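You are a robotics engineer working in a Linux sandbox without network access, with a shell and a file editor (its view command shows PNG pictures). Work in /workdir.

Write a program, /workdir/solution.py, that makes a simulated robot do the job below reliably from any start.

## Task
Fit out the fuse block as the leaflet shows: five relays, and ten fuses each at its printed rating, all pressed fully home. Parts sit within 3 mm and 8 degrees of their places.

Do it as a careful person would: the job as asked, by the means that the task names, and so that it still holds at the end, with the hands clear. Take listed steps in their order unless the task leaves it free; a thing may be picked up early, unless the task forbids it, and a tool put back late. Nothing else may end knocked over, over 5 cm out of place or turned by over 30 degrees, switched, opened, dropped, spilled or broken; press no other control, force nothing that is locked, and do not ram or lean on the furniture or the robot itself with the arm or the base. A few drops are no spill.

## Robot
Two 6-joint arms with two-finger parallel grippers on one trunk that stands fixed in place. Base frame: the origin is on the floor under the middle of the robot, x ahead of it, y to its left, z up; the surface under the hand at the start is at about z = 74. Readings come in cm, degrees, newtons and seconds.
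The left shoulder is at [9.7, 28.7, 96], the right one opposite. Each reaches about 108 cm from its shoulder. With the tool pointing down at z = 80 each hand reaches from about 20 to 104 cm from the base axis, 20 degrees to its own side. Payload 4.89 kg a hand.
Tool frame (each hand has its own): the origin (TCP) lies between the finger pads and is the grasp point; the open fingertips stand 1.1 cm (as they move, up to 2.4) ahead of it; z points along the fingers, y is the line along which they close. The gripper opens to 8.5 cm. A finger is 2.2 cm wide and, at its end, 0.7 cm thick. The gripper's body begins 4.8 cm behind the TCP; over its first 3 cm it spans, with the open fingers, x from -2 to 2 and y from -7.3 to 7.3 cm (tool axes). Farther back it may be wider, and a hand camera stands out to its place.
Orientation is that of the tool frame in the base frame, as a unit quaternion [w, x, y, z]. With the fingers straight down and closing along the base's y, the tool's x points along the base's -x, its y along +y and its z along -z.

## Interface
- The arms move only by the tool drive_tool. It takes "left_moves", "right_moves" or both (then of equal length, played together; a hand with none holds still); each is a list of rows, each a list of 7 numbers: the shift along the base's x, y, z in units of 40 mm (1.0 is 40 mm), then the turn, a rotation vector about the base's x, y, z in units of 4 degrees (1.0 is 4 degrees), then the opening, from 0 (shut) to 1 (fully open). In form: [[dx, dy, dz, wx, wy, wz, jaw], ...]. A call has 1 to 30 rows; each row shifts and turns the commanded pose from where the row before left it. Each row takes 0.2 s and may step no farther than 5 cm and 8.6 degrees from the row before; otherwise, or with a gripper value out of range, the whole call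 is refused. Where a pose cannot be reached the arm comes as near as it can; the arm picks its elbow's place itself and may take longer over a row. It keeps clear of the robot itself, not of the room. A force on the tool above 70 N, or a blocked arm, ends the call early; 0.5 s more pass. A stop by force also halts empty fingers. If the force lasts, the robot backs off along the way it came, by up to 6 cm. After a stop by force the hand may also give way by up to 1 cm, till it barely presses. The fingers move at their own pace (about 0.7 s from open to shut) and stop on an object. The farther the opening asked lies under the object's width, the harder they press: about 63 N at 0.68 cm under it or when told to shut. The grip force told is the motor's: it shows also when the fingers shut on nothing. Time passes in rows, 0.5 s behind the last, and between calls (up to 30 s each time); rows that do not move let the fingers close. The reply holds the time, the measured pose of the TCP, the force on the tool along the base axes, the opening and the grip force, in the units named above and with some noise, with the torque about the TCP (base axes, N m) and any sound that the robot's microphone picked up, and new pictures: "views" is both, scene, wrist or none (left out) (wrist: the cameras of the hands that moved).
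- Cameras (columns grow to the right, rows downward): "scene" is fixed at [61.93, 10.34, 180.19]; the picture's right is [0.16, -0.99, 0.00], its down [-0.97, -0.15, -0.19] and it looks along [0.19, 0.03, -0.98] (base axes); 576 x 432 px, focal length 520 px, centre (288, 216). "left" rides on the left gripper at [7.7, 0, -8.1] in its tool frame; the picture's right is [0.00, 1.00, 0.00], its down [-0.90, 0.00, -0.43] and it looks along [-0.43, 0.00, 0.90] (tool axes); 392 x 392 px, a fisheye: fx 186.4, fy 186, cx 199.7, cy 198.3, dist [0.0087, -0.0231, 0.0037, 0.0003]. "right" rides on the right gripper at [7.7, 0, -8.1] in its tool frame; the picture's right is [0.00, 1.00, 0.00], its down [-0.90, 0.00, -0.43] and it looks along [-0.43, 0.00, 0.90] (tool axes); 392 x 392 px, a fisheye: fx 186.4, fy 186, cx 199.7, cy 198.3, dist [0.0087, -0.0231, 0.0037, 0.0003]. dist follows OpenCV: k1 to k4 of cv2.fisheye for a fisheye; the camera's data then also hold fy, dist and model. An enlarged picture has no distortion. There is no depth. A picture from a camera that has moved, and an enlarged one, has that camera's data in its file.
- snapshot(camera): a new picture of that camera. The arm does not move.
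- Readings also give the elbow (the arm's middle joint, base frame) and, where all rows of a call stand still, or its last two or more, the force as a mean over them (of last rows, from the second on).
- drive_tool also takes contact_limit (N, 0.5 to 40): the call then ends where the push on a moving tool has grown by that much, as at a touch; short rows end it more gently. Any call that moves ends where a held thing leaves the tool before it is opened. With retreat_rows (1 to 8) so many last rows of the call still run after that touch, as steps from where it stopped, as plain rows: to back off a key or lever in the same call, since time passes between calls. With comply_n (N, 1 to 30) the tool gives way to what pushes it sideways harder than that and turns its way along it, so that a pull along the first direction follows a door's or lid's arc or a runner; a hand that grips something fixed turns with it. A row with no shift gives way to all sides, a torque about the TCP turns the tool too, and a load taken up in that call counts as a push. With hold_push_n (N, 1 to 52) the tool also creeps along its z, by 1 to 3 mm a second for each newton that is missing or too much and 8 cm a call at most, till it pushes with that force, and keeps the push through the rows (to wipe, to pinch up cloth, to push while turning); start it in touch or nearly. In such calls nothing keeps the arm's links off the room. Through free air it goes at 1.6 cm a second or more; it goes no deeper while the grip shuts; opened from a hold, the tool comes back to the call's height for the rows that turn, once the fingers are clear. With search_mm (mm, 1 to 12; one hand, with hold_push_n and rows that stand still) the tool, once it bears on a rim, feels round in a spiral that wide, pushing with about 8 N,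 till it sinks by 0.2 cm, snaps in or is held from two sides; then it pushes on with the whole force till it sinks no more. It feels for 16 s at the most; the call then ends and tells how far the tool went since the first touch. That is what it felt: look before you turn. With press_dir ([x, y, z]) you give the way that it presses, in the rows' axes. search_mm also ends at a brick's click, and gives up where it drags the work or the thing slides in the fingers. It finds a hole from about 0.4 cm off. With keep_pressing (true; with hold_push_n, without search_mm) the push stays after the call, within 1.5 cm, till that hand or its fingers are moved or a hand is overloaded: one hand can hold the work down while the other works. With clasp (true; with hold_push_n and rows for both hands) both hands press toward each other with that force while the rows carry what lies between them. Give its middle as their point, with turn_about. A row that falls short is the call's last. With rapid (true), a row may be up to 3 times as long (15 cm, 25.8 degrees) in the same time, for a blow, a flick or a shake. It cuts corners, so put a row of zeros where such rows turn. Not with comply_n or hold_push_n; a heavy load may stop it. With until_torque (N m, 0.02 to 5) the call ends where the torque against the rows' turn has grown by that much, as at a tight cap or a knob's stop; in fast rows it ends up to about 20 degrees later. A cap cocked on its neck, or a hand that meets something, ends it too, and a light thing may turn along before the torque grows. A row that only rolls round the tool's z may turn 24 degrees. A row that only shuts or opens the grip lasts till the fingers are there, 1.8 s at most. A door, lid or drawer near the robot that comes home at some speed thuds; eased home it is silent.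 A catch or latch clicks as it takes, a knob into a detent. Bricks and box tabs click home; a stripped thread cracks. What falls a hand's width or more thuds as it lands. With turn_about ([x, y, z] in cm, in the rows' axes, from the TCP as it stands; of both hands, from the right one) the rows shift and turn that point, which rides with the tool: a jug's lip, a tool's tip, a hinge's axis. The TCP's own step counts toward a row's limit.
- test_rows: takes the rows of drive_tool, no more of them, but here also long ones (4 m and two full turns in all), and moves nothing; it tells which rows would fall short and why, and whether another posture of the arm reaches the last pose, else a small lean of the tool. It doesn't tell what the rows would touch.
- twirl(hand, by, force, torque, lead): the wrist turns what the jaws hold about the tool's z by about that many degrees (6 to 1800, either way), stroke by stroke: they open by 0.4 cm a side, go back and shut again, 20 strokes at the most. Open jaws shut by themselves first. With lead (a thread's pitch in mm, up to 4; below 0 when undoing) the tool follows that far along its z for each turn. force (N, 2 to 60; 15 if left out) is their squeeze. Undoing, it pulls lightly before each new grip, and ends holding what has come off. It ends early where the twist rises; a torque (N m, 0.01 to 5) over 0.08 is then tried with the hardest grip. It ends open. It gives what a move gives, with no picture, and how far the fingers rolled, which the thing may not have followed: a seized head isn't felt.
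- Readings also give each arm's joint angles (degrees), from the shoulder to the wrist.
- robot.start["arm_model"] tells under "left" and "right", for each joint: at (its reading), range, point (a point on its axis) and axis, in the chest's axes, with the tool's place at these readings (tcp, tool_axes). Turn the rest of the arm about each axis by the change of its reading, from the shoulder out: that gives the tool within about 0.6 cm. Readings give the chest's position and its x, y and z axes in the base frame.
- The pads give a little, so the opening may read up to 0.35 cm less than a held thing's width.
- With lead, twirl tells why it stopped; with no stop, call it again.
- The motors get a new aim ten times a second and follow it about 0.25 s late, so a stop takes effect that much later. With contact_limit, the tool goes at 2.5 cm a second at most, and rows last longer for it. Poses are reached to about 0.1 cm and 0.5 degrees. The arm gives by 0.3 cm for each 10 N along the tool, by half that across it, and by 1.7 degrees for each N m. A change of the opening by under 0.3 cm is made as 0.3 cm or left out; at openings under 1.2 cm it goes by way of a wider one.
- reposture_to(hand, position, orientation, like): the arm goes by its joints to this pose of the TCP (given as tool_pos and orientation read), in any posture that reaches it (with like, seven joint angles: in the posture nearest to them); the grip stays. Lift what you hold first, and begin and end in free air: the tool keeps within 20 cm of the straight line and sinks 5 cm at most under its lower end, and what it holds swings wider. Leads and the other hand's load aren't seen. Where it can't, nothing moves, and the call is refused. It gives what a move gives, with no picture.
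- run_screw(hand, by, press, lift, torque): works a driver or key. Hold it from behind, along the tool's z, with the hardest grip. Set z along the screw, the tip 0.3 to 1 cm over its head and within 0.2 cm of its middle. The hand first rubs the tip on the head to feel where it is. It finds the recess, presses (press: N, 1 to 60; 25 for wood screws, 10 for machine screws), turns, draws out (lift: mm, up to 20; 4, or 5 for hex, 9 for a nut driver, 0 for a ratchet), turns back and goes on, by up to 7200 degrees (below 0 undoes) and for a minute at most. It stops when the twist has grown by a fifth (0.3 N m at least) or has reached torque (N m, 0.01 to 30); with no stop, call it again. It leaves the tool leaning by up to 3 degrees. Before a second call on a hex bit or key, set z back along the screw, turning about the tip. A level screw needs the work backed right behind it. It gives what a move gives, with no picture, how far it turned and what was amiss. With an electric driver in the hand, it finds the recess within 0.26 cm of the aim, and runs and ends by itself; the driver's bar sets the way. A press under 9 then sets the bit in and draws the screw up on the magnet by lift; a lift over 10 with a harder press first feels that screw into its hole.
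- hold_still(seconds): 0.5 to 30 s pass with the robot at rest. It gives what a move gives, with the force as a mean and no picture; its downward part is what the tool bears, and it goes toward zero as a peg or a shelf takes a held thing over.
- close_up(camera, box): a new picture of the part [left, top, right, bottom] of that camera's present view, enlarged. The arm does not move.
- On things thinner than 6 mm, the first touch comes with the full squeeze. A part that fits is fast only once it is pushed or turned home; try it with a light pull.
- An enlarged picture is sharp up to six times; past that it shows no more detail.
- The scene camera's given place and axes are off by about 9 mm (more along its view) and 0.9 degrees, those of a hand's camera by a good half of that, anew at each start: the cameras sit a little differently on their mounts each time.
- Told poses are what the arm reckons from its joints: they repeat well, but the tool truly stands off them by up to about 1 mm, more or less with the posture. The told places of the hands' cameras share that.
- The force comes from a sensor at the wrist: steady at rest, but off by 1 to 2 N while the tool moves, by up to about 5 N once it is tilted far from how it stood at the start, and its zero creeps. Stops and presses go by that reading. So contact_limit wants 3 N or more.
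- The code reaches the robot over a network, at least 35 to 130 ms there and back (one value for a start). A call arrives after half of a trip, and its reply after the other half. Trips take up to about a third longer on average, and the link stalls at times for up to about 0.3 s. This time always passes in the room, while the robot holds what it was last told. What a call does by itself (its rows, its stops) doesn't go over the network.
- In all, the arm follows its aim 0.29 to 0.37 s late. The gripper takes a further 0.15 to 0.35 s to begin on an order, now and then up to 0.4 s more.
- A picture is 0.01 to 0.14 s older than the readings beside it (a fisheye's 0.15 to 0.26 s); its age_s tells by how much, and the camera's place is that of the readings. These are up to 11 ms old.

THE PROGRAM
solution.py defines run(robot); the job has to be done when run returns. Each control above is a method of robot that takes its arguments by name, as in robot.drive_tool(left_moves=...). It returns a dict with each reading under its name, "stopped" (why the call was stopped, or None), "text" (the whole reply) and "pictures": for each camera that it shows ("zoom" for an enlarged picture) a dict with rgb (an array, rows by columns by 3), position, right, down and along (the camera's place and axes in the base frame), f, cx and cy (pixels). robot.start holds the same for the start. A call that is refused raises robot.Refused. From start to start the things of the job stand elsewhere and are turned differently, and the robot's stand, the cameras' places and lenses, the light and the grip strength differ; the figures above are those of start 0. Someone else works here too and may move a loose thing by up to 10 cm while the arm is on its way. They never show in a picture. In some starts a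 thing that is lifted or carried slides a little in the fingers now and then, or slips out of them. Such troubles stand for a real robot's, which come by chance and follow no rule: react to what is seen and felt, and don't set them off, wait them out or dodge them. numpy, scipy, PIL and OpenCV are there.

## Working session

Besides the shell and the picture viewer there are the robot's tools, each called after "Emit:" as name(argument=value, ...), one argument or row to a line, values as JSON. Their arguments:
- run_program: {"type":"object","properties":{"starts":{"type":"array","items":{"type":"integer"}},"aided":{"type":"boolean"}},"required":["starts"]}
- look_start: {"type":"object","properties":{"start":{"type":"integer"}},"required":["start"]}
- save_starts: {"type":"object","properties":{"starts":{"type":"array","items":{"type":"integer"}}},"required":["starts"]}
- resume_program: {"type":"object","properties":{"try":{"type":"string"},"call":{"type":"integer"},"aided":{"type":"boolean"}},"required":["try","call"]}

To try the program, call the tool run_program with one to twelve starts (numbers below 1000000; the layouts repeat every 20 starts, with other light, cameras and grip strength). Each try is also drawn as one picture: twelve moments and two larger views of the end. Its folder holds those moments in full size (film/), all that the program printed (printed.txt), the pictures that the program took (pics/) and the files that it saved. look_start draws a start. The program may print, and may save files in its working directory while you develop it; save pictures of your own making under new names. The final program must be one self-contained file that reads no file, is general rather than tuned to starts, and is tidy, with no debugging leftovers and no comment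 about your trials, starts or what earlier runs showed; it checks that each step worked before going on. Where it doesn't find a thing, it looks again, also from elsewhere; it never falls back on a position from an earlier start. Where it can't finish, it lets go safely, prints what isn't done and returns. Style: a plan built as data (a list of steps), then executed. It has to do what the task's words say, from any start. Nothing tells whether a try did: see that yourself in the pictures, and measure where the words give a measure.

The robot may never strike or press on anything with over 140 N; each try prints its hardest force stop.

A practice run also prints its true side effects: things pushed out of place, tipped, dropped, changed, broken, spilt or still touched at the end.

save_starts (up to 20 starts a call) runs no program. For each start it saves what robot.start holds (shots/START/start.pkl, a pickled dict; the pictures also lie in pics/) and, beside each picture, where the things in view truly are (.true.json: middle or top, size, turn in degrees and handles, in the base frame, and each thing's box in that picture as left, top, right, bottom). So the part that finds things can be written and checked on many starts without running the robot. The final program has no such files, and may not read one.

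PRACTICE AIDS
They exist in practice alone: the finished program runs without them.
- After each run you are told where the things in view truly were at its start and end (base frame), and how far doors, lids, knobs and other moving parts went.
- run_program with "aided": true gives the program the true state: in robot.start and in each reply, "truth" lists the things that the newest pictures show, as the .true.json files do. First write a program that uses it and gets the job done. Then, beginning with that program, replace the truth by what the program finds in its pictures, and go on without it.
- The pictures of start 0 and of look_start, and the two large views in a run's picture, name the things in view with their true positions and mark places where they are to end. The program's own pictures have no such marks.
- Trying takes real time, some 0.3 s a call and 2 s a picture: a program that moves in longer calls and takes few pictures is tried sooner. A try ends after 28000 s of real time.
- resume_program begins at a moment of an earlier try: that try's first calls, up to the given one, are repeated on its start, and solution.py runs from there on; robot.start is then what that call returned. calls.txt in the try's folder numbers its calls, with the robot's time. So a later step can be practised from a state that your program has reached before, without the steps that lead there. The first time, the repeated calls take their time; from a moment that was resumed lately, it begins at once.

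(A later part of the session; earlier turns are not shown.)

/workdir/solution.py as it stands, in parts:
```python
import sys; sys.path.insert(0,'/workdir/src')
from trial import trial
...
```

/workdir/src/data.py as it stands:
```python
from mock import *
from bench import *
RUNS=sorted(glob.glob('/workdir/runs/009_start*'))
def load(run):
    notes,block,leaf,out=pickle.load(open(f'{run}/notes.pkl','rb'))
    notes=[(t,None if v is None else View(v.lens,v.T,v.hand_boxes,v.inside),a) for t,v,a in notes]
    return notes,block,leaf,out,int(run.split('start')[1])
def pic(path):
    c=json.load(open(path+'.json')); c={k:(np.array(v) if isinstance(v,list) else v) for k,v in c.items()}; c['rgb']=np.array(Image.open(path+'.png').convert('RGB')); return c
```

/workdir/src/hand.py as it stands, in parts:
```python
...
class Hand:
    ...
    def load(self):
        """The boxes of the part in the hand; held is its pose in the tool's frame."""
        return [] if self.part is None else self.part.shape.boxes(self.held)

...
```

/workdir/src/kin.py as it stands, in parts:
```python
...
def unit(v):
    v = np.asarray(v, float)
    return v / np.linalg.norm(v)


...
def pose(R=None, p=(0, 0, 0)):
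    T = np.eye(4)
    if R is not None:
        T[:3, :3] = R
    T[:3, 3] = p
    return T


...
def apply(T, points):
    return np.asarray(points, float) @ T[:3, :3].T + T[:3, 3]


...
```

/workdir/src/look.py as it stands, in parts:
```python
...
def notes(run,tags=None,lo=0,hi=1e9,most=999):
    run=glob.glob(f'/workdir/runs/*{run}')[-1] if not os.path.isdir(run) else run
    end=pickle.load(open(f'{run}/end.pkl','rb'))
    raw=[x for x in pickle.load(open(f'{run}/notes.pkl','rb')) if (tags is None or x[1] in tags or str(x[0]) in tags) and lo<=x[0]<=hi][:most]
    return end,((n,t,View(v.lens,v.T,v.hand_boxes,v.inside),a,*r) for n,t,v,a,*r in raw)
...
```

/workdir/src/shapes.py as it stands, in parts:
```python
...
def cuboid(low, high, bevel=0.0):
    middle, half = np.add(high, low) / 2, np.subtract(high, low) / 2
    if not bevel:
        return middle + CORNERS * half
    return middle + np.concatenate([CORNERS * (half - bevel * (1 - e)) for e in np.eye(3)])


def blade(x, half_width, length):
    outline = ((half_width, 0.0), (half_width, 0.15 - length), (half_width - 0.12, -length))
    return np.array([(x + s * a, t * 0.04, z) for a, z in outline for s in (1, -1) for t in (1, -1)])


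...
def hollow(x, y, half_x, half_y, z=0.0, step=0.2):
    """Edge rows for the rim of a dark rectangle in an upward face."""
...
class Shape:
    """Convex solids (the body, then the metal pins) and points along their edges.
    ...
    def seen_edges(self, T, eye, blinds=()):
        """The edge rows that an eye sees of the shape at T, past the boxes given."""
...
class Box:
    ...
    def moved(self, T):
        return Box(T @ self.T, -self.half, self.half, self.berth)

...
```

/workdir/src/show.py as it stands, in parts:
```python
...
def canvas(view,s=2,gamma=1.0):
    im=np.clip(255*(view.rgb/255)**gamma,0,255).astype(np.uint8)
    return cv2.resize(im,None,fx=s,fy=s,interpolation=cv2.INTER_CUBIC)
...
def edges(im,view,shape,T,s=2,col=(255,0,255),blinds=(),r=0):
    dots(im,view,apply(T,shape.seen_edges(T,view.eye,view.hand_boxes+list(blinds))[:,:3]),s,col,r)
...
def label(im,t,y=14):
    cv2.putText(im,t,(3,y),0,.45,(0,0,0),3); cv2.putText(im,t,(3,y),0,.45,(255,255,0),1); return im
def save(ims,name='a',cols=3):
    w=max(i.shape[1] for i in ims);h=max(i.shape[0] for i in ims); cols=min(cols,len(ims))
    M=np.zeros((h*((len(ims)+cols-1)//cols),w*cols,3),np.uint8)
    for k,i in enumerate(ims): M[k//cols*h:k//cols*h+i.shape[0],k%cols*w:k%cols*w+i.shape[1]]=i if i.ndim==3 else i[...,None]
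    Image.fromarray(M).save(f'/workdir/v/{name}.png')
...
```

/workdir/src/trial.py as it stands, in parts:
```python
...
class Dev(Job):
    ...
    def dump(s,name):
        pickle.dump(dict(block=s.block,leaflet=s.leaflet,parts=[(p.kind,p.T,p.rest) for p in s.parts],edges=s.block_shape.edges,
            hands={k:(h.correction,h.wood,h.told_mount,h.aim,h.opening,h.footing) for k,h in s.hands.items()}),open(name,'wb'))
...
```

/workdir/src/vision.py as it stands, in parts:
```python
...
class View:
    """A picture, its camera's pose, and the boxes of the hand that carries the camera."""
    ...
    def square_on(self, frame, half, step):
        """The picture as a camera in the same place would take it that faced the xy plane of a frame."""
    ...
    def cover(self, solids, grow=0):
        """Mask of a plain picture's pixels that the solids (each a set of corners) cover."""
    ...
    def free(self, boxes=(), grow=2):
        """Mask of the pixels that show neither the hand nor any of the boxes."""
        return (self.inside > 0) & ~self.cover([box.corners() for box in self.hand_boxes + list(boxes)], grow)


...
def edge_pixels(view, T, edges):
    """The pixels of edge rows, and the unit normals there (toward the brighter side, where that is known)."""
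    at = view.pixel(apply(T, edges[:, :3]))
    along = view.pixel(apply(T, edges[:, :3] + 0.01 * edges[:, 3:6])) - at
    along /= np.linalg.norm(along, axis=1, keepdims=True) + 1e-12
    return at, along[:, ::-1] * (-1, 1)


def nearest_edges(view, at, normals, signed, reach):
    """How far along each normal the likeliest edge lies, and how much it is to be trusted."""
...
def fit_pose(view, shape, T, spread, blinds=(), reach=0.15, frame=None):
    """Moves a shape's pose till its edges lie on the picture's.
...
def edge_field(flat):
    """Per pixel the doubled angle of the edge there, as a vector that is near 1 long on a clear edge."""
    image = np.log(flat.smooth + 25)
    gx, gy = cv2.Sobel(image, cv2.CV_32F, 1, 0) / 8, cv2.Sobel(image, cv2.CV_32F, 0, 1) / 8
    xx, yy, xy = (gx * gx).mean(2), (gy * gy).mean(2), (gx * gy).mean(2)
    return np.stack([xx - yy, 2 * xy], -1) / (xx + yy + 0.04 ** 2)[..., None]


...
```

View /workdir/v/a.png

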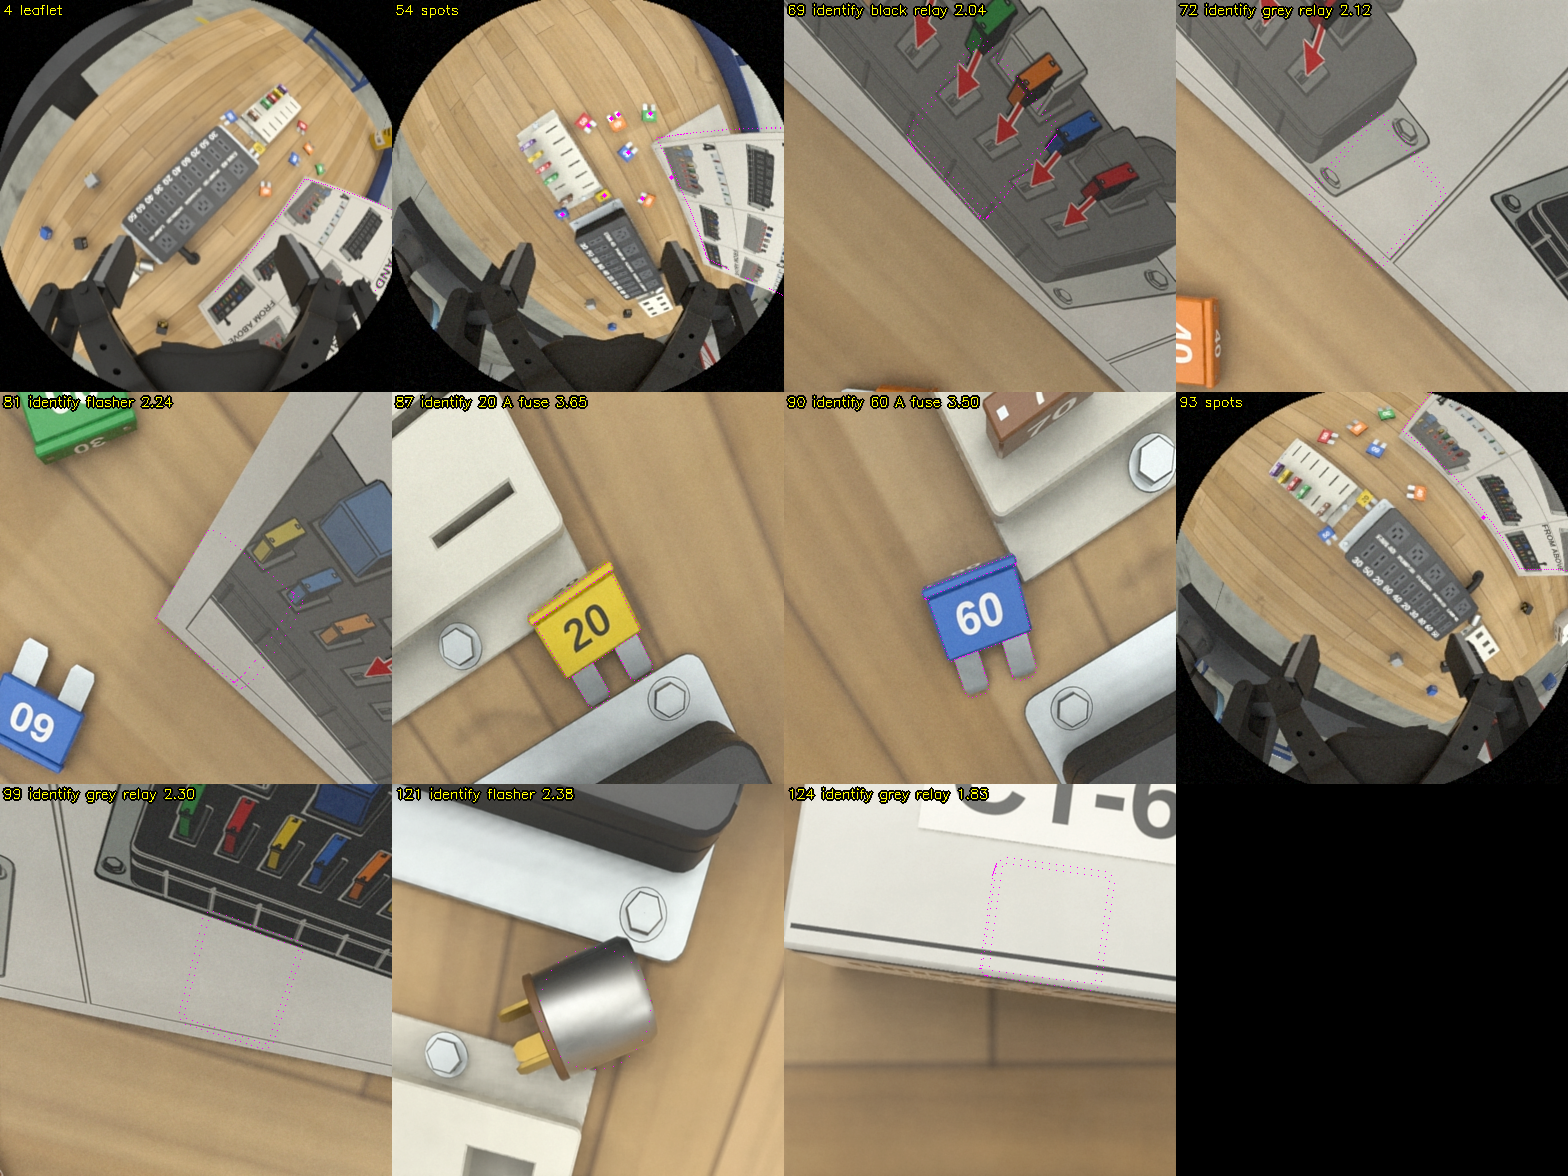

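```bash
cd /workdir/runs; sed -n '/SURVEY/,$p' 011_start101/log.txt | grep -v identify | cut -c1-150 | head -150
```

```text
 101 SURVEY 17 missing {} [('flasher', 'askew')]
 106  relook black relay 2.81 d=[-0.08, -0.04, 0.01] 0.2
 106 TRANSFER black relay tray>block right w2.8 o4.10 lean 0>0 at [3.4, 10.4, 0.0]
 110  grip 2.8 2.79 F[-0.5, -0.6, 0.0]
 117  load 0.76 d=[0.0, 0.02, -0.01] r=0.2 | 0.75 d=[0.01, 0.02, -0.01] r=0.3
 118  seat 0.96 d=[-0.02, 0.01, -0.02]
 122  lower block (0, 0) h=0.82 F[-0.1, -1.1, 0.2] 
 128   press h=-0.00 F[-6.4, -4.6, 27.2] snap
 136  relook blue relay 3.19 d=[0.03, -0.02, -0.06] 0.1
 136 TRANSFER blue relay bench>bench right w2.8 o4.10 lean 40>50 at [-19.0, -35.0, -3.3]
 142  grip 2.8 2.79 F[-0.5, -0.1, -1.6]
 149  load 0.46 d=[0.0, 0.01, -0.01] r=-0.0 | 0.97 d=[0.06, 0.01, 0.06] r=0.2 SLID
 151  lower bench (0, 0) h=-0.07 F[-0.6, -1.3, -0.9] 
 158  relook blue relay 3.18 d=[-0.01, 0.05, -0.1] 0.2
 158 TRANSFER blue relay bench>block right w2.8 o4.10 lean 0>0 at [3.4, 5.2, 0.0]
 164  grip 2.8 2.79 F[-0.5, -1.0, -0.4]
 169  load 0.91 d=[0.04, -0.0, 0.09] r=0.1 | 0.91 d=[0.03, -0.0, 0.1] r=0.2
 170  seat 0.97 d=[-0.0, -0.0, -0.03]
 174  lower block (0, 0) h=0.69 F[0.0, 0.3, 0.1] 
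 180   press h=-0.03 F[-7.4, -4.5, 28.8] snap
 187  relook grey relay 2.87 d=[-0.01, 0.03, -0.04] 0.2
 187 TRANSFER grey relay bench>bench right w2.8 o4.10 lean 40>50 at [-14.0, -35.0, -3.3]
 193  grip 2.8 2.79 F[-0.2, -0.4, -0.5]
 200  load 0.89 d=[-0.0, 0.03, 0.06] r=-0.3 | 0.89 d=[-0.02, 0.03, 0.06] r=-0.8
 204  lower bench (0, 0) h=-0.06 F[0.4, -1.3, -1.6] 
 211  relook grey relay 2.55 d=[-0.03, 0.06, -0.04] 0.3
 216  relook grey relay 2.37 d=[0.05, 0.03, -0.08] 0.1
 216 TRANSFER grey relay bench>block right w2.8 o4.10 lean 0>0 at [3.4, -5.2, 0.0]
 222  grip 2.8 2.79 F[-0.1, -1.4, -0.2]
 229  load 0.86 d=[0.05, 0.02, 0.07] r=0.1 | 0.86 d=[0.05, 0.02, 0.08] r=0.2
 230  seat 0.95 d=[0.03, -0.01, -0.04]
 234  lower block (0, 0) h=0.84 F[0.4, -0.6, -1.4] 
 240   press h=0.02 F[-7.1, -4.2, 28.4] snap
 248  relook black relay 3.44 d=[0.05, -0.02, -0.08] 0.1
 248 TRANSFER black relay bench>bench right w2.8 o4.10 lean 45>45 at [-24.0, -21.0, -3.3]
 254  grip 2.8 2.79 F[0.9, -0.8, -0.7]
 258  load 0.60 d=[-0.02, -0.02, -0.02] r=0.0 | 0.69 d=[0.26, 0.02, -0.29] r=0.2
 260  lower bench (0, 0) h=-0.10 F[-0.2, 0.0, -1.5] 
 264  relook black relay 3.08 d=[0.14, -0.05, -0.12] 0.2
 264 TRANSFER black relay bench>block right w2.8 o4.10 lean 0>0 at [3.4, -10.4, 0.0]
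 270  grip 2.8 2.79 F[-0.7, -0.7, -0.6]
 274  load 0.56 d=[-0.05, 0.02, 0.03] r=-0.1 | 0.50 d=[0.06, 0.05, -0.18] r=-1.2
 275  seat 0.94 d=[-0.01, 0.01, 0.0]
 279  lower block (0, 0) h=0.59 F[0.3, -1.1, -1.6] 
 283   press h=0.00 F[-5.7, -5.5, 20.6] snap
 289  relook flasher 2.41 d=[0.04, -0.04, -0.07] 2.4
 289 TRANSFER flasher askew>bench right w2.92 o3.82 lean 10>11 at [-14.7, -21.7, -2.9]
 293  grip 2.92 3.0 F[0.0, -0.8, -0.2]
 300  load 0.57 d=[-0.01, 0.01, -0.02] r=-0.0 | 0.62 d=[0.03, 0.0, -0.08] r=-0.0
 304  lower bench (0, 0) h=-0.09 F[-0.1, -0.6, 0.1] 
 310  relook flasher 2.24 d=[-0.21, 0.31, 0.0] 0.8
 310 TRANSFER flasher bench>tray right w2.92 o4.22 lean 45>45 at [2.5, -24.2, -2.7]
 316  grip 2.92 2.97 F[0.4, -1.4, 0.1]
 321  load 0.82 d=[-0.02, 0.05, -0.03] r=0.5 | 0.87 d=[-0.04, 0.04, 0.05] r=2.2
 325  lower tray (0, 0) h=0.04 F[0.3, -1.5, -1.1] 
 332  relook flasher 2.27 d=[0.06, 0.15, 0.03] 0.7
 337  relook flasher 2.55 d=[-0.12, -0.04, 0.03] 0.6
 337 TRANSFER flasher tray>block right w2.92 o4.22 lean 0>0 at [3.4, 0.0, 0.0]
 343  grip 2.92 3.0 F[-0.2, -1.1, -0.1]
 350  load 0.72 d=[-0.01, 0.01, -0.01] r=-0.1 | 0.75 d=[-0.01, 0.01, -0.01] r=-0.2
 351  seat 0.94 d=[-0.02, -0.01, -0.01]
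 355  lower block (0, 0) h=0.80 F[0.6, -1.6, -0.3] 
 361   press h=-0.01 F[-6.4, -7.8, 28.2] snap
 369  relook 30 A fuse 2.69 d=[0.0, -0.12, 0.01] 1.7
 369 TRANSFER 30 A fuse holder>block right w0.89 o1.79 lean 15>15 at [-2.2, 11.7, 0.0]
 375  grip 0.89 0.87 F[0.0, -0.4, -0.7]
 379  load 0.70 d=[0.01, 0.01, 0.0] r=-0.0 | 0.67 d=[0.05, 0.0, -0.05] r=2.3
 380  seat 0.97 d=[-0.01, -0.02, -0.05]
 382  lower block (0, 0) h=0.52 F[0.2, -0.7, -0.6] 
 386   press h=-0.03 F[-3.4, -3.9, 15.8] snap
 394  relook 50 A fuse 2.62 d=[0.02, -0.01, 0.01] 0.8
 394 TRANSFER 50 A fuse holder>block right w0.89 o2.19 lean 20>20 at [-2.2, 9.1, 0.0]
 399  grip 0.89 0.87 F[0.3, -0.5, -0.8]
 406  load 0.73 d=[-0.03, 0.01, -0.02] r=-0.1 | 0.76 d=[-0.06, 0.01, 0.07] r=2.6
 407  seat 0.97 d=[-0.02, -0.02, -0.01]
 411  lower block (0, 0) h=0.46 F[-0.6, -0.5, -1.0] 
 414   press h=-0.02 F[-2.1, -3.3, 11.4] snap
 420  relook 60 A fuse 2.64 d=[0.0, -0.1, 0.0] 2.1
 420 TRANSFER 60 A fuse holder>block right w2.92 o4.22 lean 20>20 at [-2.2, 3.9, 0.0]
 426  grip 2.92 2.91 F[0.4, -0.7, -0.7]
 433  load 0.64 d=[0.02, 0.01, 0.01] r=-0.4 | 0.65 d=[0.04, 0.01, -0.03] r=-0.7
 434  seat 0.98 d=[0.0, -0.01, -0.02]
 438  lower block (0, 0) h=0.40 F[0.4, -0.2, -0.6] 
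 441   press h=-0.05 F[-3.8, -2.6, 12.8] snap
 449  relook 20 A fuse 3.54 d=[0.01, -0.0, -0.05] 1.8
 449 TRANSFER 20 A fuse bench>holder right w2.92 o4.22 lean 55>35 at [-2.5, 27.9, -2.7]
 455  grip 2.92 2.91 F[0.4, -0.7, -1.7]
 463  load 0.68 d=[-0.04, 0.0, -0.02] r=-0.4 | 0.67 d=[-0.13, 0.01, 0.06] r=-2.2
 465  lower holder (0, 0) h=0.13 F[0.0, -1.3, -0.2] 
 470  relook 20 A fuse 2.63 d=[-0.02, 0.01, -0.0] 1.0
 470 TRANSFER 20 A fuse holder>block right w2.92 o4.22 lean 15>15 at [-2.2, 6.5, 0.0]
 473  grip 2.92 2.91 F[-0.4, -0.6, -0.6]
 480  load 0.71 d=[0.02, 0.0, -0.0] r=0.9 | 0.68 d=[0.11, 0.02, -0.14] r=0.9
 481  seat 0.97 d=[0.03, 0.03, -0.04]
 485  lower block (0, 0) h=0.54 F[0.5, -0.2, -0.8] 
 489   press h=0.01 F[-6.4, -3.7, 19.0] snap
 498  relook 40 A fuse 0.00 d=[0.0, 0.0, 0.0] 0.0
 498 TROUBLE the 40 A fuse is no longer where it was
 508  relook 40 A fuse 3.21 d=[-0.02, 0.0, -0.07] 1.8
 508 TRANSFER 40 A fuse bench>holder left w2.92 o4.22 lean 60>30 at [-2.5, 27.9, -2.7]
 511  grip 2.92 2.91 F[0.7, -0.5, 3.6]
 516  load 0.59 d=[-0.0, 0.0, -0.01] r=-0.2 | 0.72 d=[-0.05, -0.0, 0.12] r=-2.2 SLID
 518  lower holder (0, 0) h=0.09 F[-1.0, 0.4, -1.0] 
 522  relook 40 A fuse 2.44 d=[-0.03, 0.05, 0.0] 1.5
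 522 TRANSFER 40 A fuse holder>block left w2.92 o4.22 lean 0>0 at [-2.2, 1.3, 0.0]
 528  grip 2.92 2.88 F[0.3, -0.3, 0.7]
 532  load 0.59 d=[-0.02, 0.02, 0.0] r=-0.5 | 0.75 d=[-0.09, 0.02, 0.13] r=-1.8 SLID
 533  seat 0.98 d=[-0.01, -0.02, 0.03]
 535  lower block (0, 0) h=1.07 F[-0.2, -0.5, 1.1] 
 545   press h=-0.96 F[-6.5, -0.2, 35.9] 
 553  relook 30 A fuse 2.56 d=[0.04, -0.0, -0.0] 1.4
 553 TRANSFER 30 A fuse holder>block left w2.92 o4.22 lean 0>0 at [-2.2, -3.9, 0.0]
 559  grip 2.92 2.88 F[-0.1, -0.1, 0.5]
 566  load 0.55 d=[0.01, -0.0, 0.0] r=-0.2 | 0.62 d=[0.01, -0.0, 0.04] r=-1.1
 567  seat 0.98 d=[0.0, -0.01, 0.02]
 571  lower block (0, 0) h=0.40 F[0.2, -0.7, 0.5] 
 574   press h=-0.04 F[-2.6, 1.7, 13.7] snap
 582  relook 50 A fuse 2.67 d=[0.03, -0.07, 0.01] 1.7
 582 TRANSFER 50 A fuse holder>block left w0.89 o2.19 lean 0>0 at [-2.2, -11.7, 0.0]
 588  grip 0.89 0.87 F[0.0, -0.4, 0.2]
 592  load 0.77 d=[-0.02, 0.0, 0.0] r=0.1 | 0.78 d=[-0.05, 0.01, 0.03] r=-0.1
 593  seat 0.98 d=[-0.03, 0.0, 0.0]
 597  lower block (0, 0) h=0.45 F[0.6, -0.7, 0.5] 
 600   press h=-0.02 F[-3.5, 2.1, 14.8] snap
 608  relook 20 A fuse 3.28 d=[-0.14, -0.01, -0.08] 1.5
 608 TRANSFER 20 A fuse bench>holder left w2.92 o4.22 lean 40>50 at [-2.5, 25.3, -2.7]
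 614  grip 2.92 2.91 F[-2.5, -0.2, 2.1]
 620  load 0.76 d=[-0.0, 0.05, -0.01] r=0.2 | 0.76 d=[0.01, 0.05, -0.03] r=0.3
 622  lower holder (0, 0) h=0.28 F[1.3, -0.4, 3.4] 
 627  relook 20 A fuse 2.90 d=[-0.08, 0.05, -0.01] 2.2
 627 TRANSFER 20 A fuse holder>block left w2.92 o4.22 lean 0>0 at [-2.2, -1.3, 0.0]
 633  grip 2.92 2.91 F[0.4, -0.5, 0.5]
 640  load 0.43 d=[-0.01, -0.03, 0.0] r=-0.6 | 0.65 d=[-0.01, -0.03, -0.04] r=-1.9 SLID
 641  seat 0.89 d=[-0.03, 0.01, 0.03]
 645  lower block (0, 0) h=1.81 F[0.3, 0.1, 0.4] 
 650  load 0.79 d=[-0.02, 0.02, -0.03] r=-0.0 | 0.81 d=[-0.01, 0.02, -0.05] r=-0.1
 651  seat 0.89 d=[-0.01, -0.02, 0.01]
 655  lower block (0, 0) h=1.84 F[0.4, 0.3, 1.7] 
 660  load 0.81 d=[-0.01, 0.03, -0.01] r=0.2 | 0.79 d=[-0.02, 0.03, -0.0] r=0.3
 661  seat 0.88 d=[-0.03, -0.01, 0.01]
 665  lower block (0, 0.17) h=1.84 F[-0.3, -0.3, 1.5] 
 670  load 0.83 d=[-0.01, -0.05, -0.02] r=0.5 | 0.83 d=[-0.01, -0.05, -0.03] r=0.6
 671  seat 0.87 d=[0.0, -0.0, 0.0]
 675  lower block (0, -0.17) h=1.84 F[-0.2, -0.3, 0.4] 
 680  load 0.80 d=[0.03, 0.05, -0.01] r=0.1 | 0.82 d=[0.05, 0.06, -0.04] r=0.0
 681  seat 0.87 d=[-0.03, -0.02, 0.03]
 685  lower block (0.2, 0) h=1.82 F[-0.5, 0.0, 1.4] 
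 689  load 0.77 d=[0.01, 0.02, -0.02] r=0.3 | 0.82 d=[0.06, 0.03, -0.08] r=0.1
 690  seat 0.87 d=[-0.04, -0.02, 0.03]
 694  lower block (-0.2, 0) h=1.80 F[0.2, -0.1, 0.3] 
```

```bash
cd /workdir/src; cat > ../t.py <<'EOF'
import sys; sys.path.insert(0,'/workdir/src')
from look import *
pairs=[]
for k in range(100,106):
    end,ns=notes(f'011_start{k}',['gripped','load'],hi=1000)
    g=None
    for x in ns:
        if x[1]=='gripped': g=x
        elif g is not None:
            def strip(x):
                v=x[2]; tool=x[7]
                return dict(lens=v.lens,T=inv(tool)@v.T,boxes=[b.moved(inv(tool)) for b in v.hand_boxes],tool=tool,truth=x[4],n=x[0])
            pairs.append(dict(k=k,kind=g[3][0],held=g[3][1],a=strip(g),b=strip(x))); g=None
pickle.dump(pairs,open('/workdir/v/pairs.pkl','wb')); print(len(pairs))
EOF
python ../t.py; cat > ../t2.py <<'EOF'
import sys; sys.path.insert(0,'/workdir/src')
from look import *
pairs=pickle.load(open('/workdir/v/pairs.pkl','rb'))
for i,p in enumerate(pairs):
    va,vb=(View(q['lens'],q['T'],q['boxes']) for q in (p['a'],p['b'])); shape=KINDS[p['kind']][0]; H=p['held']
    mid=apply(H,shape.middle); fr=pose(va.T[:3,:3]*(1,-1,-1),mid)
    fa,fb=(v.square_on(fr,2.6,.02) for v in (va,vb))
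    m=fa.cover([apply(H,c) for c in shape.body],grow=2)&fa.free(grow=5)
    ea,eb=edge_field(fa)*m[...,None],edge_field(fb)*fb.free(grow=5)[...,None]
    r=cv2.matchTemplate(cv2.copyMakeBorder(eb.astype(np.float32),30,30,30,30,0),ea.astype(np.float32),cv2.TM_CCORR)/(ea**2).sum()
    _,s,_,b=cv2.minMaxLoc(r)
    if max(abs(b[0]-30),abs(b[1]-30))>1 or s<.45: print(i,p['k'],p['a']['n'],p['kind'],round(s,2),round(r[30,30],2),(np.array(b)-30)*.02, 'lean',round(np.degrees(np.arccos(-p['a']['tool'][2,2]))))
EOF
python ../t2.py
```

```text
132
2 100 233 flasher 0.43 0.39 [0.06 0.  ] lean 55
6 100 339 grey relay 0.91 0.6 [-0.04 -0.02] lean 15
8 100 406 20 A fuse 0.92 0.62 [ 0.   -0.04] lean 5
10 100 459 30 A fuse 0.85 0.72 [0.04 0.02] lean 60
12 100 505 50 A fuse 0.88 0.62 [ 0.04 -0.02] lean 10
13 100 528 20 A fuse 0.85 0.73 [ 0.04 -0.02] lean 50
15 100 573 30 A fuse 0.83 0.5 [ 0.   -0.06] lean 10
16 100 597 30 A fuse 0.84 0.55 [0.06 0.04] lean 60
18 100 658 60 A fuse 0.87 0.72 [0.04 0.02] lean 60
19 100 679 60 A fuse 0.85 0.68 [0.04 0.02] lean 10
20 101 111 black relay 0.88 0.62 [-0.06  0.  ] lean 0
21 101 143 blue relay 0.88 0.73 [-0.04 -0.02] lean 40
22 101 165 blue relay 0.88 0.53 [-0.02 -0.04] lean 0
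24 101 223 grey relay 0.89 0.49 [ 0.   -0.04] lean 0
25 101 255 black relay 0.7 0.63 [0.   0.04] lean 45
26 101 271 black relay 0.77 0.38 [-0.02  0.06] lean 0
30 101 376 30 A fuse 0.84 0.67 [ 0.02 -0.04] lean 15
32 101 427 60 A fuse 0.91 0.67 [-0.04  0.02] lean 20
33 101 456 20 A fuse 0.86 0.41 [0.  0.1] lean 55
34 101 474 20 A fuse 0.94 0.69 [ 0.   -0.04] lean 15
39 101 615 20 A fuse 0.95 0.67 [0.02 0.04] lean 40
41 101 740 20 A fuse 0.85 0.63 [-0.06  0.02] lean 60
45 101 989 20 A fuse 0.83 0.37 [0.04 0.08] lean 60
51 102 327 flasher 0.88 0.61 [ 0.   -0.04] lean 0
58 102 519 20 A fuse 0.87 0.69 [ 0.   -0.04] lean 60
71 103 237 blue relay 0.89 0.68 [-0.02 -0.04] lean 0
72 103 267 grey relay 0.96 0.68 [0.   0.04] lean 45
73 103 292 grey relay 0.88 0.25 [0.06 0.1 ] lean 60
75 103 431 grey relay 0.68 0.38 [ 0.04 -0.04] lean 5
77 103 476 grey relay 0.93 0.55 [ 0.   -0.04] lean 0
78 103 508 black relay 0.64 0.44 [ 0.02 -0.06] lean 45/workdir/src/../t2.py:12: RuntimeWarning: invalid value encountered in arccos
  if max(abs(b[0]-30),abs(b[1]-30))>1 or s<.45: print(i,p['k'],p['a']['n'],p['kind'],round(s,2),round(r[30,30],2),(np.array(b)-30)*.02, 'lean',round(np.degrees(np.arccos(-p['a']['tool'][2,2]))))
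Traceback (most recent call last):
  File "/workdir/src/../t2.py", line 12, in <module>
    if max(abs(b[0]-30),abs(b[1]-30))>1 or s<.45: print(i,p['k'],p['a']['n'],p['kind'],round(s,2),round(r[30,30],2),(np.array(b)-30)*.02, 'lean',round(np.degrees(np.arccos(-p['a']['tool'][2,2]))))
                                                                                                                                                 ~~~~~^^^^^^^^^^^^^^^^^^^^^^^^^^^^^^^^^^^^^^^^^^^^^
ValueError: cannot convert float NaN to integer
```

```bash
cd /workdir/src; cat > ../t2.py <<'EOF'
import sys; sys.path.insert(0,'/workdir/src')
from look import *
pairs=pickle.load(open('/workdir/v/pairs.pkl','rb'))
print({k:v for k,v in pairs[0]['a']['lens'].items() if k!='rgb'})
for i,p in enumerate(pairs):
    va,vb=(View(q['lens'],p['a']['T'],q['boxes']) for q in (p['a'],p['b'])); shape=KINDS[p['kind']][0]; H=p['held']
    mid=apply(H,shape.middle); fr=pose(va.T[:3,:3]*(1,-1,-1),mid)
    fa,fb=(v.square_on(fr,2.6,.02) for v in (va,vb))
    m=fa.cover([apply(H,c) for c in shape.body],grow=2)&fa.free(grow=5)
    ea,eb=edge_field(fa)*m[...,None],edge_field(fb)*fb.free(grow=5)[...,None]
    r=cv2.matchTemplate(cv2.copyMakeBorder(eb.astype(np.float32),30,30,30,30,0),ea.astype(np.float32),cv2.TM_CCORR)/(ea**2).sum()
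    _,s,_,b=cv2.minMaxLoc(r)
    if i<8: print(pp(inv(p['a']['T'])@p['b']['T']))
    if max(abs(b[0]-30),abs(b[1]-30))>1 or s<.45: print(i,p['k'],p['a']['n'],p['kind'],round(s,2),round(r[30,30],2),(np.array(b)-30)*.02, 'lean',round(np.degrees(np.arccos(min(1,-p['a']['tool'][2,2])))))
EOF
python ../t2.py; sed -n 118,130p ../runs/011_start100/calls.txt | cut -c1-250
```

```text
{'position': array([ 72.08, -24.29,  81.4 ]), 'right': array([-0.001,  1.   ,  0.001]), 'down': array([0.493, 0.   , 0.87 ]), 'along': array([ 0.87 ,  0.001, -0.493]), 'f': 750.9, 'cx': 228.3, 'cy': 97.2, 'age_s': 0.162}
[-0.01 -0.03 -0.03 -0.07  0.03  0.03]
[ 0.04  0.03 -0.01  0.09 -0.05  0.09]
[0.   0.01 0.   0.03 0.26 0.08]
[ 0.01  0.04 -0.03  0.2  -0.08 -0.05]
[-0.   -0.01 -0.   -0.04  0.11  0.12]
[-0.    0.02  0.03  0.14  0.05  0.16]
[ 0.   -0.01  0.    0.09 -0.16 -0.03]
[-0.01 -0.01 -0.02 -0.02  0.04 -0.02]
73 103 292 grey relay 0.89 0.43 [0.   0.08] lean 60
79 103 531 black relay 0.71 0.17 [ 0.   -0.44] lean 0
80 103 695 black relay 0.86 0.33 [ 0.   -0.08] lean 0
84 103 802 30 A fuse 0.81 0.45 [ 0.   -0.06] lean 10
95 104 591 black relay 0.63 0.23 [ 0.06 -0.52] lean 10
98 104 708 blue relay 0.79 0.44 [ 0.02 -0.1 ] lean 15
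109 105 229 blue relay 0.85 0.27 [ 0.   -0.12] lean 0
111 105 296 grey relay 0.15 0.06 [-0.42 -0.34] lean 0
118 226.2 s drive_tool
119 226.2 s snapshot
120 229.1 s drive_tool
121 230.2 s drive_tool
122 230.2 s snapshot
123 233.3 s drive_tool
124 234.4 s drive_tool
125 234.4 s snapshot
126 239.5 s drive_tool
127 244.1 s drive_tool
128 245.2 s drive_tool
129 245.4 s snapshot
130 249.8 s drive_tool
```

```bash
cd /workdir/src; cat > ../t2.py <<'EOF'
import sys; sys.path.insert(0,'/workdir/src')
from look import *
pairs=pickle.load(open('/workdir/v/pairs.pkl','rb')); ims=[]
for i in (79,95,111,109,84,73):
    p=pairs[i]
    for q in (p['a'],p['b']):
        v=View(q['lens'],p['a']['T'],q['boxes']); im=canvas(v,1,.7); edges(im,v,KINDS[p['kind']][0],p['held'],1); ims.append(label(im,f"{i} {p['k']} {q['n']}"))
save(ims,cols=4)
EOF
python ../t2.py
```

```text
(no output)
```

View /workdir/v/a.png

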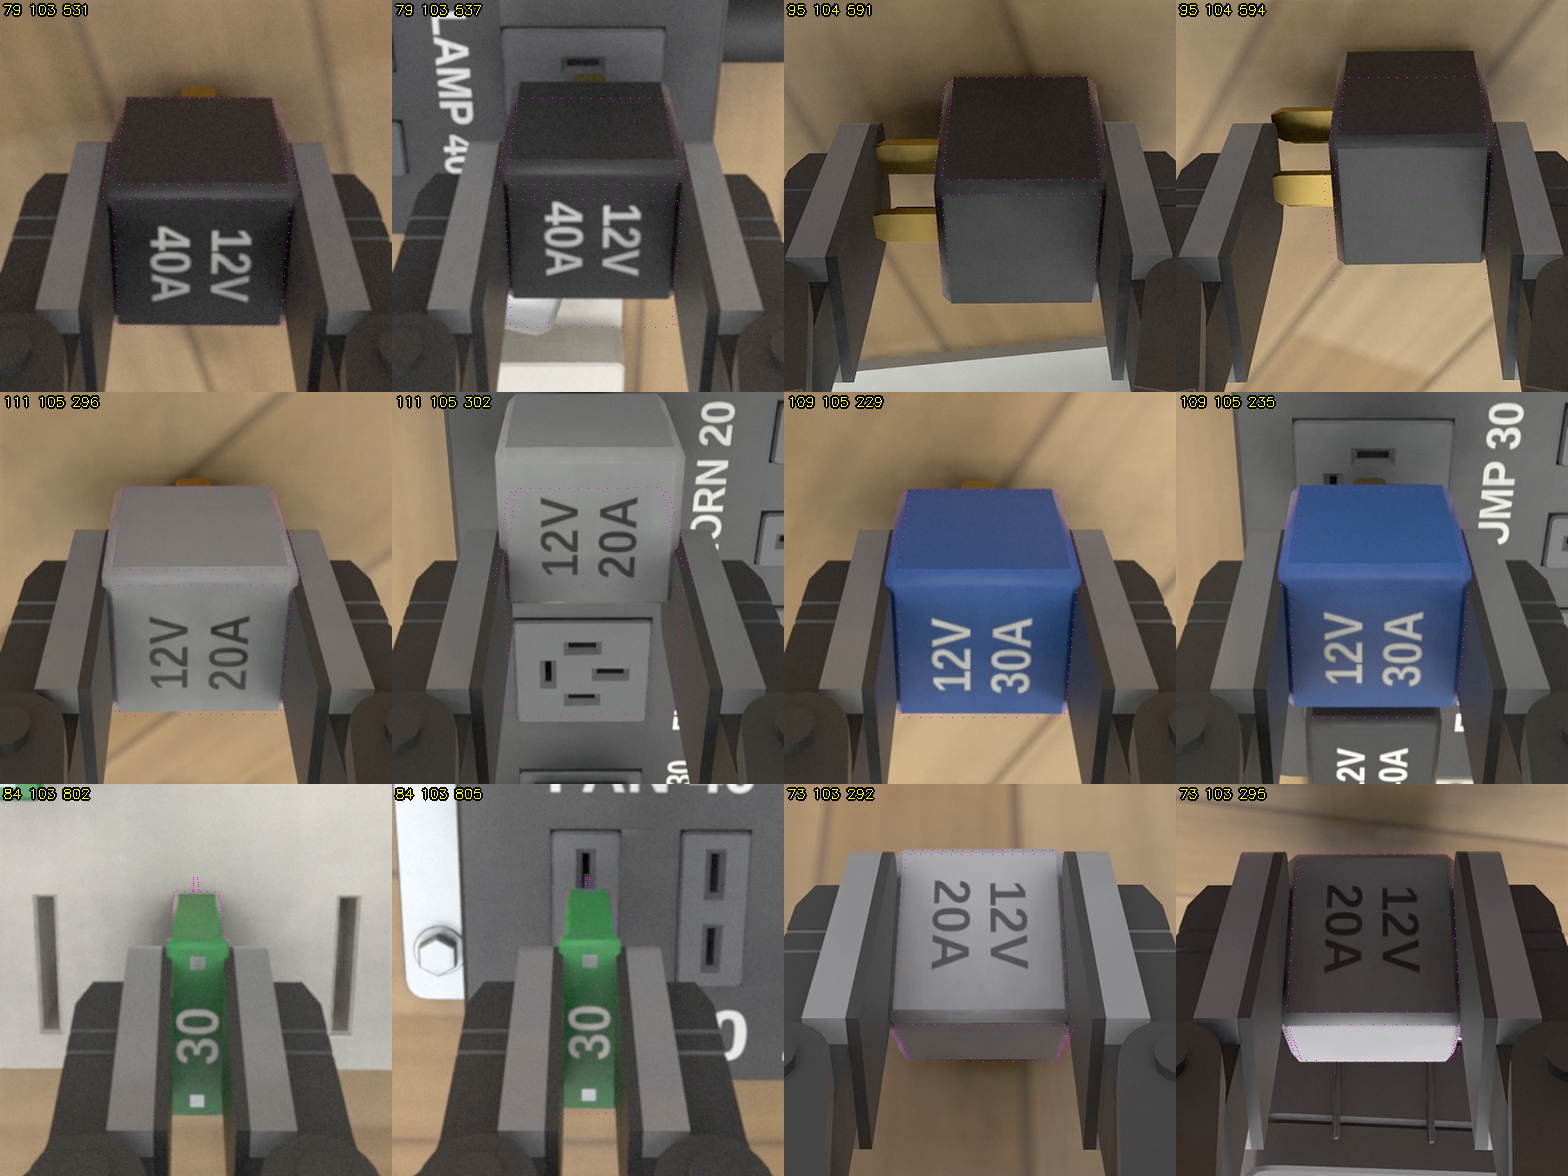

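```bash
cd /workdir/src; cat > ../t2.py <<'EOF'
import sys; sys.path.insert(0,'/workdir/src')
from look import *
pairs=pickle.load(open('/workdir/v/pairs.pkl','rb')); ims=[]
for i,q in ((36,'b'),(34,'a'),(33,'b'),(31,'a')):
    p=pairs[i]; q=p[q]
    v=View(q['lens'],p['a']['T'],q['boxes']); s=3; im=canvas(v,s,.8); T,ag=fit_pose(v,FUSE,p['held'],(.04,.06,.04,1,.7,1),reach=.1); edges(im,v,FUSE,T,s,r=1); ims.append(label(im[170:1000,200:980].copy(),f"{i} {p['k']} {q['n']} {ag:.2f}"))
save(ims,cols=2)
EOF
python ../t2.py
```

```text
(no output)
```

View /workdir/v/a.png

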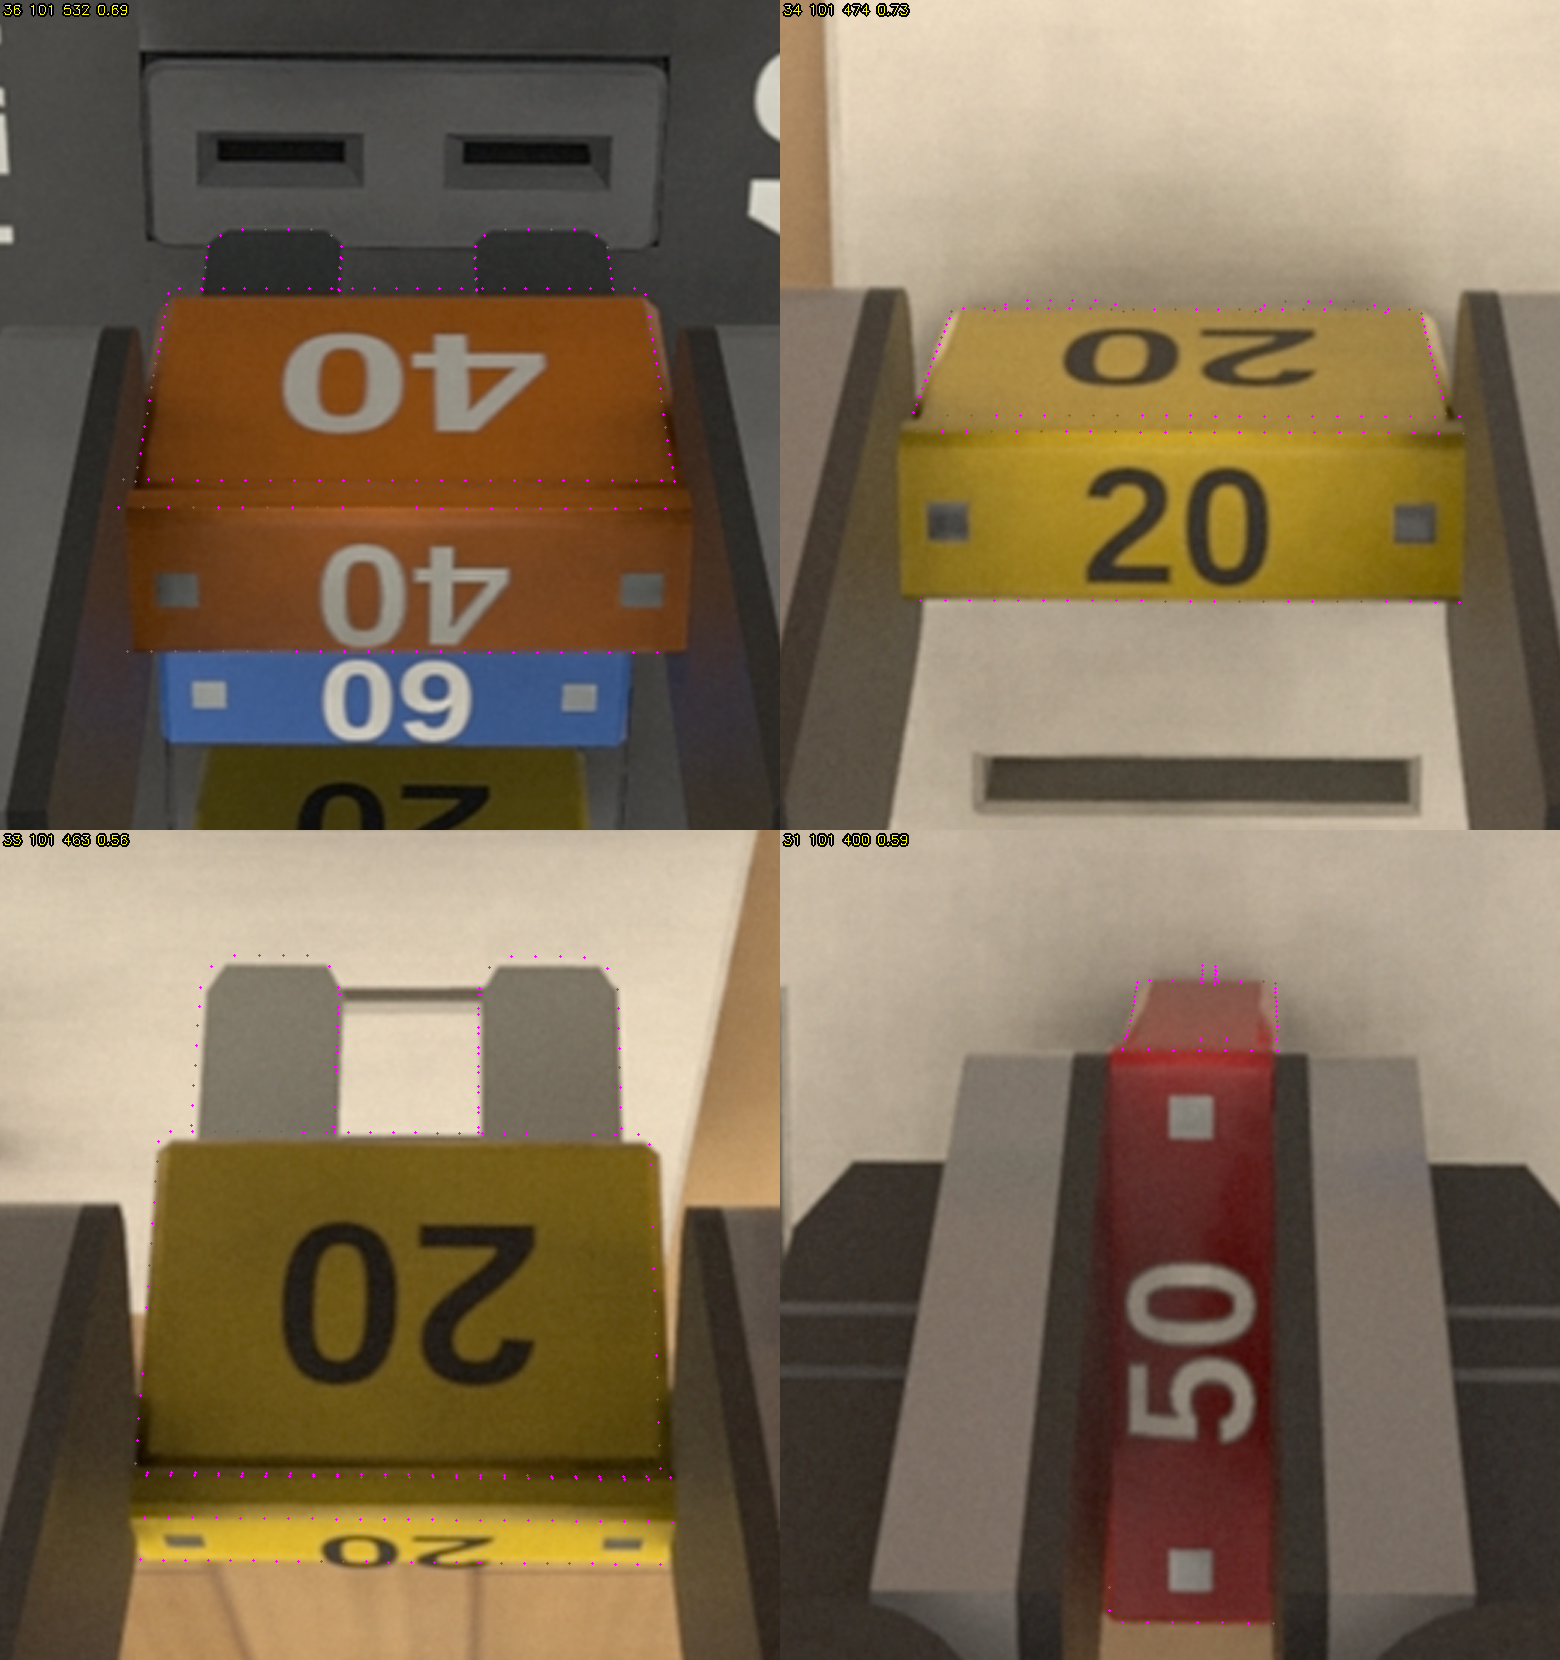

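```bash
cd /workdir/src; cat > ../t2.py <<'EOF'
import sys; sys.path.insert(0,'/workdir/src')
from look import *
pairs=[p for i,p in enumerate(pickle.load(open('/workdir/v/pairs.pkl','rb'))) if 'fuse' in p['kind'] and i!=84]
V=[(View(p[q]['lens'],p['a']['T'],p[q]['boxes']),p['held']) for i,p in enumerate(pairs) for q in ('ab'[i%2],)]
print(len(V))
names='bx by bb cx cy c0 c1 cb px pw pl sx sh sz'.split()
x0=np.array([1.35,.39,.06,1.46,.445,1.92,2.15,.03,.815,.405,1.28,1.2,.105,2.16])
def model(x):
    d=dict(zip(names,x)); sq=[hollow(s*d['sx'],0,d['sh'],d['sh'],d['sz'],.06) for s in (1,-1)]
    for e in sq: e[:,12]=0; e[:,9:12]=EX*1e-3
    return Shape([cuboid((-d['bx'],-d['by'],0),(d['bx'],d['by'],2.05),d['bb']),cuboid((-d['cx'],-d['cy'],d['c0']),(d['cx'],d['cy'],d['c1']))],[blade(s*d['px'],d['pw'],d['pl']) for s in (1,-1)],extra=sq,step=.12)
def evalm(m,show=False):
    R=[]
    for v,H in V:
        T,ag=fit_pose(v,m,H,(.2,.06,.2,1,2,1),reach=.07)
        los=unit(apply(H,m.middle)-v.eye); d=apply(T,m.middle)-apply(H,m.middle)
        e=m.seen_edges(T,v.eye,v.hand_boxes); at,nm=edge_pixels(v,T,e); off,tr=nearest_edges(v,at,nm,e[:,12]!=0,4)
        R.append((ag,d@los,np.mean(tr*np.exp(-(off/1.0)**2)),d[0],d[2]))
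    R=np.array(R)
    if show: print(R.mean(0),R.std(0))
    return R[:,2].mean()-.3*abs(R[:,1].mean())-.3*R[:,1].std()
evalm(FUSE,True); best=evalm(model(x0),True)
for step in (.02,.02,.01):
    for i in range(len(x0)):
        if names[i]=='cb': continue
        for sg in (1,-1):
            x=x0.copy(); x[i]+=sg*step; f=evalm(model(x))
            if f>best+.001: best,x0=f,x; break
    print(dict(zip(names,x0.round(3))),best,flush=True)
evalm(model(x0),True)
EOF
timeout 560 python ../t2.py
```

```text
69
[ 0.709  0.083  0.597 -0.048  0.068] [0.127 0.13  0.125 0.078 0.108]
[ 0.636  0.02   0.515 -0.007  0.02 ] [0.095 0.088 0.081 0.054 0.075]
{'bx': np.float64(1.37), 'by': np.float64(0.39), 'bb': np.float64(0.06), 'cx': np.float64(1.44), 'cy': np.float64(0.445), 'c0': np.float64(1.94), 'c1': np.float64(2.13), 'cb': np.float64(0.03), 'px': np.float64(0.815), 'pw': np.float64(0.405), 'pl': np.float64(1.28), 'sx': np.float64(1.18), 'sh': np.float64(0.105), 'sz': np.float64(2.18)} 0.5384692655004476
{'bx': np.float64(1.39), 'by': np.float64(0.39), 'bb': np.float64(0.08), 'cx': np.float64(1.44), 'cy': np.float64(0.445), 'c0': np.float64(1.94), 'c1': np.float64(2.13), 'cb': np.float64(0.03), 'px': np.float64(0.815), 'pw': np.float64(0.405), 'pl': np.float64(1.28), 'sx': np.float64(1.16), 'sh': np.float64(0.105), 'sz': np.float64(2.2)} 0.5759841983413
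{'bx': np.float64(1.4), 'by': np.float64(0.39), 'bb': np.float64(0.07), 'cx': np.float64(1.45), 'cy': np.float64(0.445), 'c0': np.float64(1.94), 'c1': np.float64(2.14), 'cb': np.float64(0.03), 'px': np.float64(0.815), 'pw': np.float64(0.405), 'pl': np.float64(1.28), 'sx': np.float64(1.15), 'sh': np.float64(0.105), 'sz': np.float64(2.2)} 0.6028879382876435
[ 0.761  0.064  0.643 -0.034  0.055] [0.091 0.069 0.093 0.043 0.06 ]
```

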